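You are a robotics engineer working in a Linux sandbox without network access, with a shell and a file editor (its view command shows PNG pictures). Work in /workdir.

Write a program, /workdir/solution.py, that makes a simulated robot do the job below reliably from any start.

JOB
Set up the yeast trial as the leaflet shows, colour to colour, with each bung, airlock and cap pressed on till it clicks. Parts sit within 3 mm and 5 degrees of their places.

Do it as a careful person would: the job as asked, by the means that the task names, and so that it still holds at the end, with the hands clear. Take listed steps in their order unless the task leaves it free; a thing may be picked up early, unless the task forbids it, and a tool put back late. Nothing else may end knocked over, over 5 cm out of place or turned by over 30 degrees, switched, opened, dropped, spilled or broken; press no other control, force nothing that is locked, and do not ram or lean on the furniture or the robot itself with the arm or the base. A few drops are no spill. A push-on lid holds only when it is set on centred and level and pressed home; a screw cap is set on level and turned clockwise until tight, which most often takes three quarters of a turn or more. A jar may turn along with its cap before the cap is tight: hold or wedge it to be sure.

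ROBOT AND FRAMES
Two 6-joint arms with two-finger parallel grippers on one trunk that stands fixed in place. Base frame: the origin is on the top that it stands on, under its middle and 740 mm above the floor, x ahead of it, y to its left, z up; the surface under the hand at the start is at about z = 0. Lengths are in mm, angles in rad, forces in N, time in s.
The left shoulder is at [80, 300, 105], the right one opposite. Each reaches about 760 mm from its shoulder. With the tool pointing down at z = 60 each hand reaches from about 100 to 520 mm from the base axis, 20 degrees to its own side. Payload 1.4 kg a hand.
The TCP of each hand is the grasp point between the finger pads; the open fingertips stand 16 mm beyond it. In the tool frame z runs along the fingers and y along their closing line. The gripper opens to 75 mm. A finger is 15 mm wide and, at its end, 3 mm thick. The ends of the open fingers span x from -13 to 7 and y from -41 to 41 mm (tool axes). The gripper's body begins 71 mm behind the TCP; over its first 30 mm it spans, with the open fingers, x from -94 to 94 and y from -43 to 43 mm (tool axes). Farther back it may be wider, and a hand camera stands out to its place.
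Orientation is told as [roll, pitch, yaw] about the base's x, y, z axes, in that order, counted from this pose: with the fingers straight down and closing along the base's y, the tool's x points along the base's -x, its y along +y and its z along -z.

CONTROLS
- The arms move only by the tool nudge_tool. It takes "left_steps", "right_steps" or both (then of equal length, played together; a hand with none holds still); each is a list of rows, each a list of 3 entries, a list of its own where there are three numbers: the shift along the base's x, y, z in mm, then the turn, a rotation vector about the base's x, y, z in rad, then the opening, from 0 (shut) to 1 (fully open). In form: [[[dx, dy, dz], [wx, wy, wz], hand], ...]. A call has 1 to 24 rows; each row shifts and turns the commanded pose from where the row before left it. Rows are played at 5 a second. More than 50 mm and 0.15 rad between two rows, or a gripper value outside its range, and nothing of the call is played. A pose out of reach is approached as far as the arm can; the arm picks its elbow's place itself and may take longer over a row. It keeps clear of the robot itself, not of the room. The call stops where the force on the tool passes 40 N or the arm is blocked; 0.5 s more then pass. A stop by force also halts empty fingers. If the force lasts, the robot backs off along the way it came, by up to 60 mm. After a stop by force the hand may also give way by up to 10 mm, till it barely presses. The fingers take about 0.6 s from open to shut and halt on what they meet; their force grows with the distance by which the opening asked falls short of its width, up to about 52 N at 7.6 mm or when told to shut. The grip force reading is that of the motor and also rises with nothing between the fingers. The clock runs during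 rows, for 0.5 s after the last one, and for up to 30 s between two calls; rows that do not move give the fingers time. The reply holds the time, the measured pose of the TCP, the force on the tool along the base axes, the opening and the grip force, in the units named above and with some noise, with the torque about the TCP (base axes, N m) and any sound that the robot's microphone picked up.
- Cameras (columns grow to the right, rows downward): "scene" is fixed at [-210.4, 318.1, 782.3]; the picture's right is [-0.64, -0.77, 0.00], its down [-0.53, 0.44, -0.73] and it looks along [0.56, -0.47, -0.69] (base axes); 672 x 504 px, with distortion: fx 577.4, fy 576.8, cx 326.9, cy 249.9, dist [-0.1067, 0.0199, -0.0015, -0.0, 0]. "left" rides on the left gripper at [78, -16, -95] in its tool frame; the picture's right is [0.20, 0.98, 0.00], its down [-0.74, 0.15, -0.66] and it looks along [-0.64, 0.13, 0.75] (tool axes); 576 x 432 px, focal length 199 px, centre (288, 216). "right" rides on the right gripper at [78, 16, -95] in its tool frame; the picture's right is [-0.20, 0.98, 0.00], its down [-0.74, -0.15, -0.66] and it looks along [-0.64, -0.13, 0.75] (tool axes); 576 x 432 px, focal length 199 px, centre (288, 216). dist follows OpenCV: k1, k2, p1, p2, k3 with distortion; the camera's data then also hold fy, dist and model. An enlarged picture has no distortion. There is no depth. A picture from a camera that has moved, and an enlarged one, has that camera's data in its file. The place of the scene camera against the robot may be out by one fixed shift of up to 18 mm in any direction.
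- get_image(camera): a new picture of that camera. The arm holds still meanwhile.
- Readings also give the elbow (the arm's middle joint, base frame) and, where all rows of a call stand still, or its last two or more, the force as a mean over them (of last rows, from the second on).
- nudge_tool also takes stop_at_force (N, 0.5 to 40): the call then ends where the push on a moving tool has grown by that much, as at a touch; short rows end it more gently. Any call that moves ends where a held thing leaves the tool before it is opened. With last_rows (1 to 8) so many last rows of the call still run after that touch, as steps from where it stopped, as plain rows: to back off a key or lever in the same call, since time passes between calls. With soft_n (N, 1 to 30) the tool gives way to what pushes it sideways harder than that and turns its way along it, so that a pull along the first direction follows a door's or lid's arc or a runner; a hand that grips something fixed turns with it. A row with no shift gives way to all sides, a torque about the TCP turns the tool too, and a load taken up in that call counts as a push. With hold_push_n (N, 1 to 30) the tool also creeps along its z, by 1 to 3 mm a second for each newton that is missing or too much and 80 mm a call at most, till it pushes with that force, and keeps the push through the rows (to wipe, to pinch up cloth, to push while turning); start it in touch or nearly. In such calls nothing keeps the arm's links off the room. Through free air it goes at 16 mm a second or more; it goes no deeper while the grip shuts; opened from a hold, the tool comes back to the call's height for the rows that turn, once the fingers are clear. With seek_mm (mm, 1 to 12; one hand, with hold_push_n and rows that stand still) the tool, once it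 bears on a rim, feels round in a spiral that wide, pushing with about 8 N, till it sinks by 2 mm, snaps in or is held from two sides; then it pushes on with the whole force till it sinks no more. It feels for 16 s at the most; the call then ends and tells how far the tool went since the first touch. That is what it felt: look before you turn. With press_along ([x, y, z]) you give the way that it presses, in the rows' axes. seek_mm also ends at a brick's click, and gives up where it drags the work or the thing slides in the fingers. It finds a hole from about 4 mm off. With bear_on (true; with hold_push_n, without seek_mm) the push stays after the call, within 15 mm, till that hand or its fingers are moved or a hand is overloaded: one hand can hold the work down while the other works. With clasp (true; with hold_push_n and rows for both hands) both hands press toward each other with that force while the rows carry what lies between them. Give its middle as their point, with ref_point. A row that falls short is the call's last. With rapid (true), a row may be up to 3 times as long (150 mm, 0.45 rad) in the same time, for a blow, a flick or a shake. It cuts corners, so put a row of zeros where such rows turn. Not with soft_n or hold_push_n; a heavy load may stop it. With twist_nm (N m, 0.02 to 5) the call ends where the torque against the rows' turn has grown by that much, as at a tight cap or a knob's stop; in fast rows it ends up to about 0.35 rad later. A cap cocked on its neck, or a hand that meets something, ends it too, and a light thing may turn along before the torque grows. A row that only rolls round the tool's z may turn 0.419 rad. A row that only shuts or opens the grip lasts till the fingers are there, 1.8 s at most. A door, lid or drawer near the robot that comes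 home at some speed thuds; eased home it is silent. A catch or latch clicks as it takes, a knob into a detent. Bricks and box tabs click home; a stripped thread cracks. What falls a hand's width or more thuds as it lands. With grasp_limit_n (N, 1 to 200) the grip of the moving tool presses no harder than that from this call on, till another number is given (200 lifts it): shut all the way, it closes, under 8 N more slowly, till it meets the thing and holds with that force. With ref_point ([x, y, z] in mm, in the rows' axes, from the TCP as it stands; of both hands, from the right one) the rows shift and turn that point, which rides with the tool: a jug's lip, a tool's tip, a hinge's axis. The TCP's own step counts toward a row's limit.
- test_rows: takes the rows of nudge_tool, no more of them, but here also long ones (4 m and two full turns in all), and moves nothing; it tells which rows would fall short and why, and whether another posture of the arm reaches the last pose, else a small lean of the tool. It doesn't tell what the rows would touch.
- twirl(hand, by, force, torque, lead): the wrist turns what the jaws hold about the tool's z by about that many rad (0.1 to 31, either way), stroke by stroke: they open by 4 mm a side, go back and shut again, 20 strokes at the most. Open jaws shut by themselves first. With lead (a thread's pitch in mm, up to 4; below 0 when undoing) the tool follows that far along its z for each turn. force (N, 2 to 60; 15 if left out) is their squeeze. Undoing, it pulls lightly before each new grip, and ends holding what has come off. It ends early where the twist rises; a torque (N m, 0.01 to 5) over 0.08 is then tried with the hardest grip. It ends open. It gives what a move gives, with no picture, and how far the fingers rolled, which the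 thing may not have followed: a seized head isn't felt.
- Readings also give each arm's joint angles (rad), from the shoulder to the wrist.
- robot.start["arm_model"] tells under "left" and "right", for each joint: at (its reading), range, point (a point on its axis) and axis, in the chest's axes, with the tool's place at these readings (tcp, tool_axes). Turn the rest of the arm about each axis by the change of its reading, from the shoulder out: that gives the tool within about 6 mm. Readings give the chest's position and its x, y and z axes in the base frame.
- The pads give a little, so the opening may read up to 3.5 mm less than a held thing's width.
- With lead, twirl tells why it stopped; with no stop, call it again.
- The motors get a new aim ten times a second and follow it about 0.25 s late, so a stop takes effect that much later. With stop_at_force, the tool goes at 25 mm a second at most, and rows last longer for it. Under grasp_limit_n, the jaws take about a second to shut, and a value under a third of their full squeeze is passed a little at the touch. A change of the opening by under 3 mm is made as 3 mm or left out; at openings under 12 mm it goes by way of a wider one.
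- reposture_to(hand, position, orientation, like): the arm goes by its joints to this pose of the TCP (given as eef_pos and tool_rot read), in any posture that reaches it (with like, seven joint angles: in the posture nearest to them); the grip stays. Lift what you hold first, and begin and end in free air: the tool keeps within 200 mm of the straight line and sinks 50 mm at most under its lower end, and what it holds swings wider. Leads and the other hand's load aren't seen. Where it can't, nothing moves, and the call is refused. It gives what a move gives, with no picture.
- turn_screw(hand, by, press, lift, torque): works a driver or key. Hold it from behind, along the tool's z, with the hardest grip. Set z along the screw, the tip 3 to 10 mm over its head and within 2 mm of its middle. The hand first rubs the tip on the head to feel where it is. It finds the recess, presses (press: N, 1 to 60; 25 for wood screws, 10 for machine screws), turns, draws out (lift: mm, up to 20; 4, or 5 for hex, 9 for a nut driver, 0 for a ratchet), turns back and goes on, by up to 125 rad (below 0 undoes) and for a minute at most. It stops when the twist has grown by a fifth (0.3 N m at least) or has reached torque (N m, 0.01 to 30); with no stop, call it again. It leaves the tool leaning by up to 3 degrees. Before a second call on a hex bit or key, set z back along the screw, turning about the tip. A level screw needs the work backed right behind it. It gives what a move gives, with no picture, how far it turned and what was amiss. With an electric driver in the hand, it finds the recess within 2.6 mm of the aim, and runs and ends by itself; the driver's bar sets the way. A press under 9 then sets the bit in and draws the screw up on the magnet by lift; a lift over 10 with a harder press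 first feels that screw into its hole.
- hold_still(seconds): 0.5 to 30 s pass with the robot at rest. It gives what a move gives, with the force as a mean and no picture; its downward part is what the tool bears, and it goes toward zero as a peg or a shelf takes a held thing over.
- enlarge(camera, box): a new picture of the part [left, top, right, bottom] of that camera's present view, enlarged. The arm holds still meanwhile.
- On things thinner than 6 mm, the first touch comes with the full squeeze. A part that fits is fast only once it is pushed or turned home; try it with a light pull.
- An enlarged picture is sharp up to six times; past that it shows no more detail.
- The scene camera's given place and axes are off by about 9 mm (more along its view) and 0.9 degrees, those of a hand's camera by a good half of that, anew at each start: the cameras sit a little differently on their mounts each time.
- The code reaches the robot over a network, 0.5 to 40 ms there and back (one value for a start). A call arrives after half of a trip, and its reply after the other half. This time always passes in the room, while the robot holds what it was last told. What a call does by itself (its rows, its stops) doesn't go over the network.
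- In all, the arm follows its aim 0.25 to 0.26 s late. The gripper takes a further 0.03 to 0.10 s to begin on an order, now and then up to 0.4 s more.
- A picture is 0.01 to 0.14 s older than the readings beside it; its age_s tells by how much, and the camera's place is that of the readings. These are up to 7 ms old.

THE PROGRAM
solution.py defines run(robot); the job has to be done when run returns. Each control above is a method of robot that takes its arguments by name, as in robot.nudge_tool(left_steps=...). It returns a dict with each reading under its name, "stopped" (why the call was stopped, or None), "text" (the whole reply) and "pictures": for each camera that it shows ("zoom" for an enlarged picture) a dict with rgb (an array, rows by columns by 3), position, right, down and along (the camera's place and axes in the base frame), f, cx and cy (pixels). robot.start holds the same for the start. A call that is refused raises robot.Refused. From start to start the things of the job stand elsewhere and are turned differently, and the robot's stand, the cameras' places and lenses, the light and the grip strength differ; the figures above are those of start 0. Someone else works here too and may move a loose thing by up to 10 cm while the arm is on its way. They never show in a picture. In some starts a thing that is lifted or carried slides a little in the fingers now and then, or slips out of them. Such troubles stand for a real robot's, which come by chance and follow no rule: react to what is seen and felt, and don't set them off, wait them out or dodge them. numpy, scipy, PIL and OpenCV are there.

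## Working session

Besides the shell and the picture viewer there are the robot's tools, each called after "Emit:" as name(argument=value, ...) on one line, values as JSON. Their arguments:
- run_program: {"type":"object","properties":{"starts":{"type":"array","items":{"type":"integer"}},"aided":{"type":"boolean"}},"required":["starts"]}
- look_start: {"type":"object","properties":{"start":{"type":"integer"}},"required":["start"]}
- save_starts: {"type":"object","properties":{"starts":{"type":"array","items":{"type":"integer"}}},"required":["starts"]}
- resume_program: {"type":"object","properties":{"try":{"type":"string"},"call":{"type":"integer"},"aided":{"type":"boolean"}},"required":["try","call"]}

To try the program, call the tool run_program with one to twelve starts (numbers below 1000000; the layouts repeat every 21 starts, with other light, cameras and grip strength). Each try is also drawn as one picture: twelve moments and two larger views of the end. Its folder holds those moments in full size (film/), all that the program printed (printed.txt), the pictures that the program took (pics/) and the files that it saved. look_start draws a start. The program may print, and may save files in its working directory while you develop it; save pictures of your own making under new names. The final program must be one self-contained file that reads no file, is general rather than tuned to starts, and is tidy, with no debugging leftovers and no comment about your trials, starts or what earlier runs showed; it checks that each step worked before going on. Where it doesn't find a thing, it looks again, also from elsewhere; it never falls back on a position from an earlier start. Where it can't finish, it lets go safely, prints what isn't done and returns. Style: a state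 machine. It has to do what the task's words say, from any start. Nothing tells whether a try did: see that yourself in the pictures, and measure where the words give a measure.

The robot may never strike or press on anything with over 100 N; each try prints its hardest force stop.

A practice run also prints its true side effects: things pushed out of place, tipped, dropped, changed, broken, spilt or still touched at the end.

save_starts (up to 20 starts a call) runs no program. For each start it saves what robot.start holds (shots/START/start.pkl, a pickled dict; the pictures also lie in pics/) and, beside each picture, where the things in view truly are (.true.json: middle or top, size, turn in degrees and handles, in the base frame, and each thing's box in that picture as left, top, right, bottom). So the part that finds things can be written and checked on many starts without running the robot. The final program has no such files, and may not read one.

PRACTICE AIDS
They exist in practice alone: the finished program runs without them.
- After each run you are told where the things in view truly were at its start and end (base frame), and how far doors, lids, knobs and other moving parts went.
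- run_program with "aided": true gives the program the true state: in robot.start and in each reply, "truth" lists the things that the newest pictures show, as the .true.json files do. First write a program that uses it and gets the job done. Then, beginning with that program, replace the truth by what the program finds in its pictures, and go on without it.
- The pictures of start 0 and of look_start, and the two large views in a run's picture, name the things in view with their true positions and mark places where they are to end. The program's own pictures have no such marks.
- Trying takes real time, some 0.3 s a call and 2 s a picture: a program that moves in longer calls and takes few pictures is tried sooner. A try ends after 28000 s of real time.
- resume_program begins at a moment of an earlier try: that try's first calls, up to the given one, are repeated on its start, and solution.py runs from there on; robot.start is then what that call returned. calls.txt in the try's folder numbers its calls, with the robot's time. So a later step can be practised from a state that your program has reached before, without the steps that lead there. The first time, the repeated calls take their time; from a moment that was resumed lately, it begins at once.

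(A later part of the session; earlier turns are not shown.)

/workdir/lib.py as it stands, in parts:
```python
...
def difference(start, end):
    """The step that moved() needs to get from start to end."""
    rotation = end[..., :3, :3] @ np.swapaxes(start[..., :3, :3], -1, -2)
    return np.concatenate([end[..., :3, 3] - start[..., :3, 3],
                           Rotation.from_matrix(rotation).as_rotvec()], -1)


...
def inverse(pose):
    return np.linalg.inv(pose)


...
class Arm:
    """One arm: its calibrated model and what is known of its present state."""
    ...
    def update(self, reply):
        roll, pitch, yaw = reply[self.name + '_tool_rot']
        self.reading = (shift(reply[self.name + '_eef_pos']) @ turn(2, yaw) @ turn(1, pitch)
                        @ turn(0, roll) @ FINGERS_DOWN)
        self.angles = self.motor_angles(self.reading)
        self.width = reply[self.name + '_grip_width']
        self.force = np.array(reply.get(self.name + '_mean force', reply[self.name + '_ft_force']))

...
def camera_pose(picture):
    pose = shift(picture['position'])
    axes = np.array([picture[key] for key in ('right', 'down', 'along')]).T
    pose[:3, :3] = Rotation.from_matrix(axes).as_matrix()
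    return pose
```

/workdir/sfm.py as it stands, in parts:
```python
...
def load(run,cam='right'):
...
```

View /workdir/tmp/a.png

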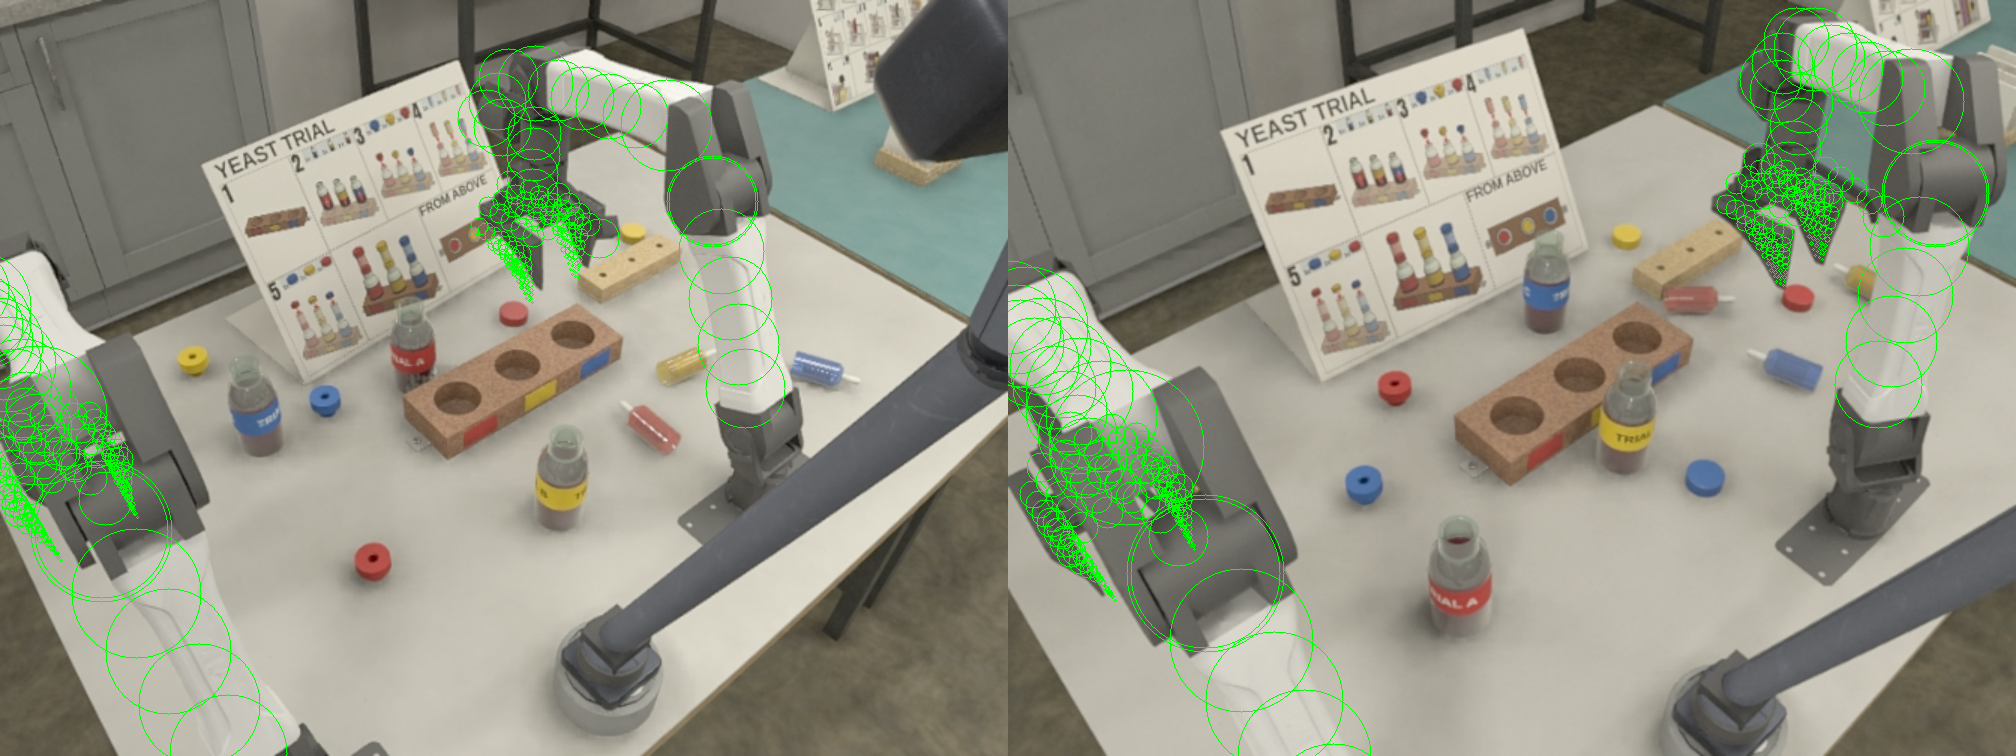

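```bash
cd /workdir && cat > tmp/t2.py <<'E'
from lib import *
import pickle
np.set_printoptions(precision=3,suppress=True,linewidth=200)
log=pickle.load(open('runs/005_start14/log.pkl','rb'))
for i,l in enumerate(log):
    if 'zoom' in l['cams']:
        print(l['cams']['zoom'],l['r']);print(log[i-1]['cams'] or log[i-2]['cams'],log[i-1]['r']);break
M=[]
st=pickle.load(open('shots/14/start.pkl','rb'));A=Arm('right',st)
for l in log:
    if 'right' in l['cams']:
        A.update(l['state']);M.append(difference(A.mount,inverse(A.reading)@camera_pose(l['cams']['right'])))
M=np.array(M)*[1,1,1,57,57,57];print(np.median(M,0),M.std(0));print(M[:10])
print({k:v for k,v in st.items() if k not in('pictures','arm_model')})
E
./py tmp/t2.py; cat runs/007_start14/printed.txt | tail -22 | cut -c1-420
```

```text
{'position': array([252.8, 266.6, 255.4]), 'right': array([ 0.935,  0.322, -0.147]), 'down': array([0.15 , 0.015, 0.989]), 'along': array([ 0.32 , -0.947, -0.034]), 'f': 477.7, 'cx': 283.2, 'cy': 254.4, 'age_s': 0.038} {'stopped': None, 'text': '2.40 times; it has an f, cx and cy of its own', '2.40 times; it has an f, cx and cy of its own': '', 'truth': [{'name': 'red trial bottle', 'centre': [296.0, -161.0, 64.0], 'size': [56.0, 56.0, 128.0], 'yaw': 119.0, 'tilt': 0, 'foot_top_z': [0.0, 128.0]}, {'name': 'yellow trial bottle', 'centre': [655.0, 77.0, 64.0], 'size': [56.0, 56.0, 128.0], 'yaw': 174.0, 'tilt': 0, 'foot_top_z': [0.0, 128.0]}, {'name': 'blue trial bottle', 'centre': [534.0, 64.0, 64.0], 'size': [56.0, 56.0, 128.0], 'yaw': 16.0, 'tilt': 0, 'foot_top_z': [0.0, 128.0]}, {'name': 'red bung', 'centre': [249.0, 87.0, 14.0], 'size': [38.0, 38.0, 28.0], 'yaw': -175.0, 'tilt': 0, 'foot_top_z': [0.0, 28.0]}, {'name': 'red airlock', 'centre': [517.0, -496.0, 17.0], 'size':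 [34.0, 34.0, 88.0], 'yaw': 91.0, 'tilt': 90, 'foot_top_z': [0.0, 34.0]}, {'name': 'red dust cap', 'centre': [383.0, -691.0, 8.0], 'size': [41.0, 41.0, 16.0], 'yaw': -47.0, 'tilt': 0, 'foot_top_z': [0.0, 16.0]}, {'name': 'yellow bung', 'centre': [368.0, 51.0, 14.0], 'size': [38.0, 38.0, 28.0], 'yaw': -174.0, 'tilt': 0, 'foot_top_z': [0.0, 28.0]}, {'name': 'yellow airlock', 'centre': [203.0, -571.0, 17.0], 'size': [34.0, 34.0, 88.0], 'yaw': 147.0, 'tilt': 90, 'foot_top_z': [0.0, 34.0]}, {'name': 'yellow dust cap', 'centre': [111.0, -434.0, 8.0], 'size': [41.0, 41.0, 16.0], 'yaw': -124.0, 'tilt': 0, 'foot_top_z': [0.0, 16.0]}, {'name': 'blue bung', 'centre': [391.0, 172.0, 14.0], 'size': [38.0, 38.0, 28.0], 'yaw': 131.0, 'tilt': 0, 'foot_top_z': [0.0, 28.0]}, {'name': 'blue airlock', 'centre': [228.0, -286.0, 17.0], 'size': [34.0, 34.0, 88.0], 'yaw': 118.0, 'tilt': 90, 'foot_top_z': [0.0, 34.0]}, {'name': 'blue dust cap', 'centre': [492.0, -248.0, 8.0], 'size': [41.0, 41.0, 16.0], 'yaw': 13.0, 'tilt': 0, 'foot_top_z': [0.0, 16.0]}, {'name': 'airlock stand', 'centre': [450.0, -490.0, 14.0], 'size': [170.0, 50.0, 28.0], 'yaw': -90.0, 'tilt': 0, 'foot_top_z': [0.0, 28.0]}, {'name': 'leaflet', 'centre': [657.0, -204.0, 133.0], 'size': [420.0, 193.0, 265.0], 'yaw': -85.0, 'tilt': 0, 'foot_top_z': [0.0, 265.0]}]}
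{} {'stopped': None, 'text': "time_s: 270.1\nleft_eef_pos: [291.5, 149.5, 249.0]\nleft_tool_rot: [0.002, -0.831, -1.38]\nleft_ft_force: [-1.5, -0.5, -1.4]\nleft_mean force: [-1.18, -0.09, -1.79]\nleft_moment: [0.01, 0.01, 0.03]\nleft_grip_width: 75.0\nleft_gripper_force: 0.1\nleft_joint angles: [0.269, -0.241, 0.0, 1.649, 1.278, 0.848, -0.935]\nleft_elbow: [19.1, 311.0, 361.1]\nright_eef_pos: [302.1, -259.0, 158.5]\nright_tool_rot: [-0.002, -0.004, -0.077]\nright_ft_force: [-0.2, -0.7, -0.6]\nright_mean force: [-0.83, -0.27, 0.08]\nright_moment: [0.02, -0.04, 0.01]\nright_grip_width: 75.0\nright_gripper_force: 0.0\nright_joint angles: [0.131, 0.066, 0.0, 1.625, 1.449, 1.573, 0.209]\nright_elbow: [97.0, -295.1, 368.0]\nright joints allow a turn about the tool's z of: [1.92, -2.443]\nchest position: [-0.0, -0.1, 105.2]\nchest axes: [[1.0, 0.0, 0.0], [0.0, 1.0, 0.0], [0.0, 0.0, 1.0]]", 'time_s': 270.1, 'left_eef_pos': [291.5, 149.5, 249.0], 'left_tool_rot': [0.002, -0.831, -1.38], 'left_ft_force': [-1.5, -0.5, -1.4], 'left_mean force': [-1.18, -0.09, -1.79], 'left_moment': [0.01, 0.01, 0.03], 'left_grip_width': 75.0, 'left_gripper_force': 0.1, 'left_joint angles': [0.269, -0.241, 0.0, 1.649, 1.278, 0.848, -0.935], 'left_elbow': [19.1, 311.0, 361.1], 'right_eef_pos': [302.1, -259.0, 158.5], 'right_tool_rot': [-0.002, -0.004, -0.077], 'right_ft_force': [-0.2, -0.7, -0.6], 'right_mean force': [-0.83, -0.27, 0.08], 'right_moment': [0.02, -0.04, 0.01], 'right_grip_width': 75.0, 'right_gripper_force': 0.0, 'right_joint angles': [0.131, 0.066, 0.0, 1.625, 1.449, 1.573, 0.209], 'right_elbow': [97.0, -295.1, 368.0], "right joints allow a turn about the tool's z of": [1.92, -2.443], 'chest position': [-0.0, -0.1, 105.2], 'chest axes': [[1.0, 0.0, 0.0], [0.0, 1.0, 0.0], [0.0, 0.0, 1.0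]], 'truth': [{'name': 'red trial bottle', 'centre': [296.0, -161.0, 64.0], 'size': [56.0, 56.0, 128.0], 'yaw': 119.0, 'tilt': 0, 'foot_top_z': [0.0, 128.0]}, {'name': 'yellow trial bottle', 'centre': [655.0, 77.0, 64.0], 'size': [56.0, 56.0, 128.0], 'yaw': 174.0, 'tilt': 0, 'foot_top_z': [0.0, 128.0]}, {'name': 'blue trial bottle', 'centre': [534.0, 64.0, 64.0], 'size': [56.0, 56.0, 128.0], 'yaw': 16.0, 'tilt': 0, 'foot_top_z': [0.0, 128.0]}, {'name': 'red bung', 'centre': [249.0, 87.0, 14.0], 'size': [38.0, 38.0, 28.0], 'yaw': -175.0, 'tilt': 0, 'foot_top_z': [0.0, 28.0]}, {'name': 'red airlock', 'centre': [517.0, -496.0, 17.0], 'size': [34.0, 34.0, 88.0], 'yaw': 91.0, 'tilt': 90, 'foot_top_z': [0.0, 34.0]}, {'name': 'yellow bung', 'centre': [368.0, 51.0, 14.0], 'size': [38.0, 38.0, 28.0], 'yaw': -174.0, 'tilt': 0, 'foot_top_z': [0.0, 28.0]}, {'name': 'yellow airlock', 'centre': [203.0, -571.0, 17.0], 'size': [34.0, 34.0, 88.0], 'yaw': 147.0, 'tilt': 90, 'foot_top_z': [0.0, 34.0]}, {'name': 'yellow dust cap', 'centre': [111.0, -434.0, 8.0], 'size': [41.0, 41.0, 16.0], 'yaw': -124.0, 'tilt': 0, 'foot_top_z': [0.0, 16.0]}, {'name': 'blue bung', 'centre': [391.0, 172.0, 14.0], 'size': [38.0, 38.0, 28.0], 'yaw': 131.0, 'tilt': 0, 'foot_top_z': [0.0, 28.0]}, {'name': 'blue airlock', 'centre': [228.0, -286.0, 17.0], 'size': [34.0, 34.0, 88.0], 'yaw': 118.0, 'tilt': 90, 'foot_top_z': [0.0, 34.0]}, {'name': 'blue dust cap', 'centre': [492.0, -248.0, 8.0], 'size': [41.0, 41.0, 16.0], 'yaw': 13.0, 'tilt': 0, 'foot_top_z': [0.0, 16.0]}, {'name': 'airlock stand', 'centre': [450.0, -490.0, 14.0], 'size': [170.0, 50.0, 28.0], 'yaw': -90.0, 'tilt': 0, 'foot_top_z': [0.0, 28.0]}, {'name': 'leaflet', 'centre': [657.0, -204.0, 133.0], 'size': [420.0, 193.0, 265.0], 'yaw': -85.0, 'tilt':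 0, 'foot_top_z': [0.0, 265.0]}]}
[-0.461  0.276  0.541  0.037 -0.018  0.008] [0.433 0.341 0.441 0.052 0.055 0.044]
[[ 0.15   0.052  0.528  0.017 -0.018 -0.026]
 [-0.898  0.285  0.423 -0.035 -0.011  0.047]
 [ 0.367  0.267  0.16   0.037 -0.018 -0.062]
 [-0.74   0.322  0.676  0.016  0.019  0.023]
 [ 0.448  0.751  0.234  0.138 -0.054 -0.02 ]
 [-1.175  0.224  1.384  0.081 -0.018  0.032]
 [ 0.301 -0.195  0.677  0.088 -0.103 -0.042]
 [-0.568  0.594  0.437  0.023  0.066  0.036]
 [-0.662  0.267  0.513  0.034  0.078 -0.008]
 [-0.031  0.401  0.362  0.048 -0.076 -0.012]]
{'stopped': None, 'text': 'time_s: 0.0\nleft_eef_pos: [399.5, 296.3, 129.9]\nleft_tool_rot: [-0.009, -0.007, 0.009]\nleft_ft_force: [-0.7, -0.5, -0.3]\nleft_moment: [-0.04, 0.02, 0.02]\nleft_grip_width: 75.0\nleft_gripper_force: 0.2\nleft_joint angles: [0.005, 0.433, 0.0, 1.274, 1.426, 1.562, 0.014]\nleft_elbow: [191.1, 299.0, 345.0]\nright_eef_pos: [399.6, -296.4, 130.3]\nright_tool_rot: [0.009, -0.009, -0.005]\nright_ft_force: [-0.4, -0.3, 0.3]\nright_moment: [0.02, 0.02, 0.0]\nright_grip_width: 75.0\nright_gripper_force: 0.0\nright_joint angles: [0.003, 0.433, 0.0, 1.272, 1.428, 1.562, 0.01]\nright_elbow: [191.1, -299.1, 345.0]\nchest position: [-0.0, -0.1, 105.2]\nchest axes: [[1.0, 0.0, 0.0], [0.0, 1.0, 0.0], [0.0, 0.0, 1.0]]', 'time_s': 0.0, 'left_eef_pos': [399.5, 296.3, 129.9], 'left_tool_rot': [-0.009, -0.007, 0.009], 'left_ft_force': [-0.7, -0.5, -0.3], 'left_moment': [-0.04, 0.02, 0.02], 'left_grip_width': 75.0, 'left_gripper_force': 0.2, 'left_joint angles': [0.005, 0.433, 0.0, 1.274, 1.426, 1.562, 0.014], 'left_elbow': [191.1, 299.0, 345.0], 'right_eef_pos': [399.6, -296.4, 130.3], 'right_tool_rot': [0.009, -0.009, -0.005], 'right_ft_force': [-0.4, -0.3, 0.3], 'right_moment': [0.02, 0.02, 0.0], 'right_grip_width':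 75.0, 'right_gripper_force': 0.0, 'right_joint angles': [0.003, 0.433, 0.0, 1.272, 1.428, 1.562, 0.01], 'right_elbow': [191.1, -299.1, 345.0], 'chest position': [-0.0, -0.1, 105.2], 'chest axes': [[1.0, 0.0, 0.0], [0.0, 1.0, 0.0], [0.0, 0.0, 1.0]]}
6 p [395.18 297.49  17.31] F [-0.39 -0.27  1.14] tau [-0.13 -0.31 -0.07  0.18  0.01  0.06] dq [-0.01  1.66  0.06 -1.86  0.97 -0.03] None
2 p [394.65 297.53  15.63] F [ 2.86 -0.99  8.82] tau [-0.36 -2.99 -2.37 -0.03  0.02  0.06] dq [-0.01  1.96  0.14 -2.24  0.97 -0.03] None
-2 p [394.89 297.51  14.76] F [ 5.38 -2.2  16.63] tau [-0.68 -5.71 -4.54 -0.12 -0.07 -0.01] dq [-0.01  2.27  0.43 -2.72  0.97 -0.03] None
-6 p [394.16 297.57  13.23] F [ 4.86 -1.57 20.65] tau [-0.48 -6.91 -5.04  0.3   0.12  0.09] dq [ 0.1   2.59  0.47 -3.14  0.74 -0.03] None
-10 p [392.98 297.31  11.89] F [ 4.15 -2.17 25.36] tau [-0.65 -8.32 -5.61  0.8   0.07  0.15] dq [ 0.22  2.8   0.67 -3.84  0.63 -0.03] None
up p [395.84 298.47  69.78] F [ 0.33 -0.32 -0.49] tau [-0.13  0.12 -0.03 -0.14 -0.1  -0.01] dq [-0.01  1.16  0.48 -1.72  0.63 -0.03] None
free p [394.18 298.83  37.89] F [ 1.97 -0.35  0.29] tau [-0.09 -0.16 -0.68 -0.42 -0.02 -0.02] dq [ 0.17  1.05  1.34 -3.7  -0.18  0.92] None
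{'hold_push_n': 10} p [394.26 298.83  18.28] F [-2.45 -0.37  6.33] tau [-0.11 -1.71 -0.97  0.14 -0.07 -0.04] dq [ 0.17 -0.73 -1.87  1.62 -0.18  0.92] None
{'left_mean force': [-2.45, -0.37, 6.33], 'right_mean force': [0.11, 0.11, -0.1], "left joints allow a turn about the tool's z of": [2.094, -2.094], 'stops so far': '1, the hardest at 42 N'} 44.3
after p [394.26 298.83  18.28] F [-1.7  -0.37  7.49] tau [-0.1  -2.13 -1.58 -0.11 -0.08 -0.06] dq [ 0.17 -0.73 -1.87  1.62 -0.18  0.92] None
up20 p [395.55 299.25  35.59] F [ 0.15 -0.5  -1.37] tau [-0.12  0.43  0.38  0.08 -0.04 -0.06] dq [ 0.11 -0.78 -2.52  2.68 -0.18  0.8 ] None
down12 p [392.9  299.25  24.9 ] F [ 0.25 -0.32  1.15] tau [-0.07 -0.36 -0.42 -0.13 -0.03 -0.04] dq [ 0.11 -0.53 -2.37  1.87 -0.18  0.8 ] None
{'hold_push_n': 25} p [390.91 298.92  18.38] F [-4.81 -0.37 15.43] tau [-0.16 -4.36 -2.94 -0.08 -0.09  0.  ] dq [ 0.17 -0.71 -3.92  3.76 -0.18  0.8 ] stopped in row 6 (left hand): the force on the tool passed its limit at 42 N (the readings are from after the stop); the commanded pose is now the measured one
{'left_mean force': [-4.81, -0.37, 15.43], 'right_mean force': [-0.11, 0.03, 0.03], "left joints allow a turn about the tool's z of": [2.094, -2.094], 'stops so far': '2, the hardest at 42 N', 'stopped in row 6 (left hand)': 'the force on the tool passed its limit at 42 N (the readings are from after the stop); the commanded pose is now the measured one'} 50.4
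after p [390.01 299.26  18.92] F [ 1.46 -0.14  0.13] tau [-0.02 -0.16 -0.54 -0.34 -0.03 -0.05] dq [ 0.11 -0.53 -3.92  3.48 -0.18  0.8 ] None
up20 p [386.06 299.26  36.57] F [ 0.14 -0.15 -1.41] tau [-0.02  0.37  0.34  0.02 -0.   -0.03] dq [ 0.11 -0.03 -4.63  3.   -0.18  0.8 ] None
down12 p [384.25 298.94  27.23] F [-0.2  -0.02  0.87] tau [-0.03 -0.23 -0.17  0.   -0.01  0.02] dq [ 0.17  0.18 -4.18  2.05 -0.18  0.8 ] None
{'hold_push_n': 20, 'seek_mm': 3} p [392.57 296.    17.12] F [-3.55 -0.14  9.36] tau [-0.06 -2.48 -1.41  0.25 -0.04 -0.01] dq [ 0.57 -2.57 -3.95  4.74 -0.01  0.92] None
{'left_mean force': [-3.55, -0.14, 9.36], 'right_mean force': [-0.04, -0.05, 0.0], "left joints allow a turn about the tool's z of": [2.094, -2.094], 'the left tool went since the first touch': [10.3, -2.5, 0.0], 'stops so far': '2, the hardest at 42 N'} 62.5
after p [392.57 296.    17.12] F [-5.38  0.17 19.14] tau [ 0.01 -5.41 -3.7  -0.08 -0.03  0.02] dq [ 0.57 -2.57 -3.95  4.74 -0.01  0.92] None
up20 p [393.82 295.32  29.79] F [ 0.27  0.54 -1.35] tau [ 0.15  0.35  0.27 -0.01  0.09  0.06] dq [ 0.69 -2.88 -5.36  6.63 -0.01  0.92] None
down12 p [390.56 295.7   20.15] F [-0.08  0.49  1.14] tau [ 0.12 -0.3  -0.26 -0.01  0.04  0.05] dq [ 0.69 -2.71 -4.89  5.48 -0.13  0.92] None
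```

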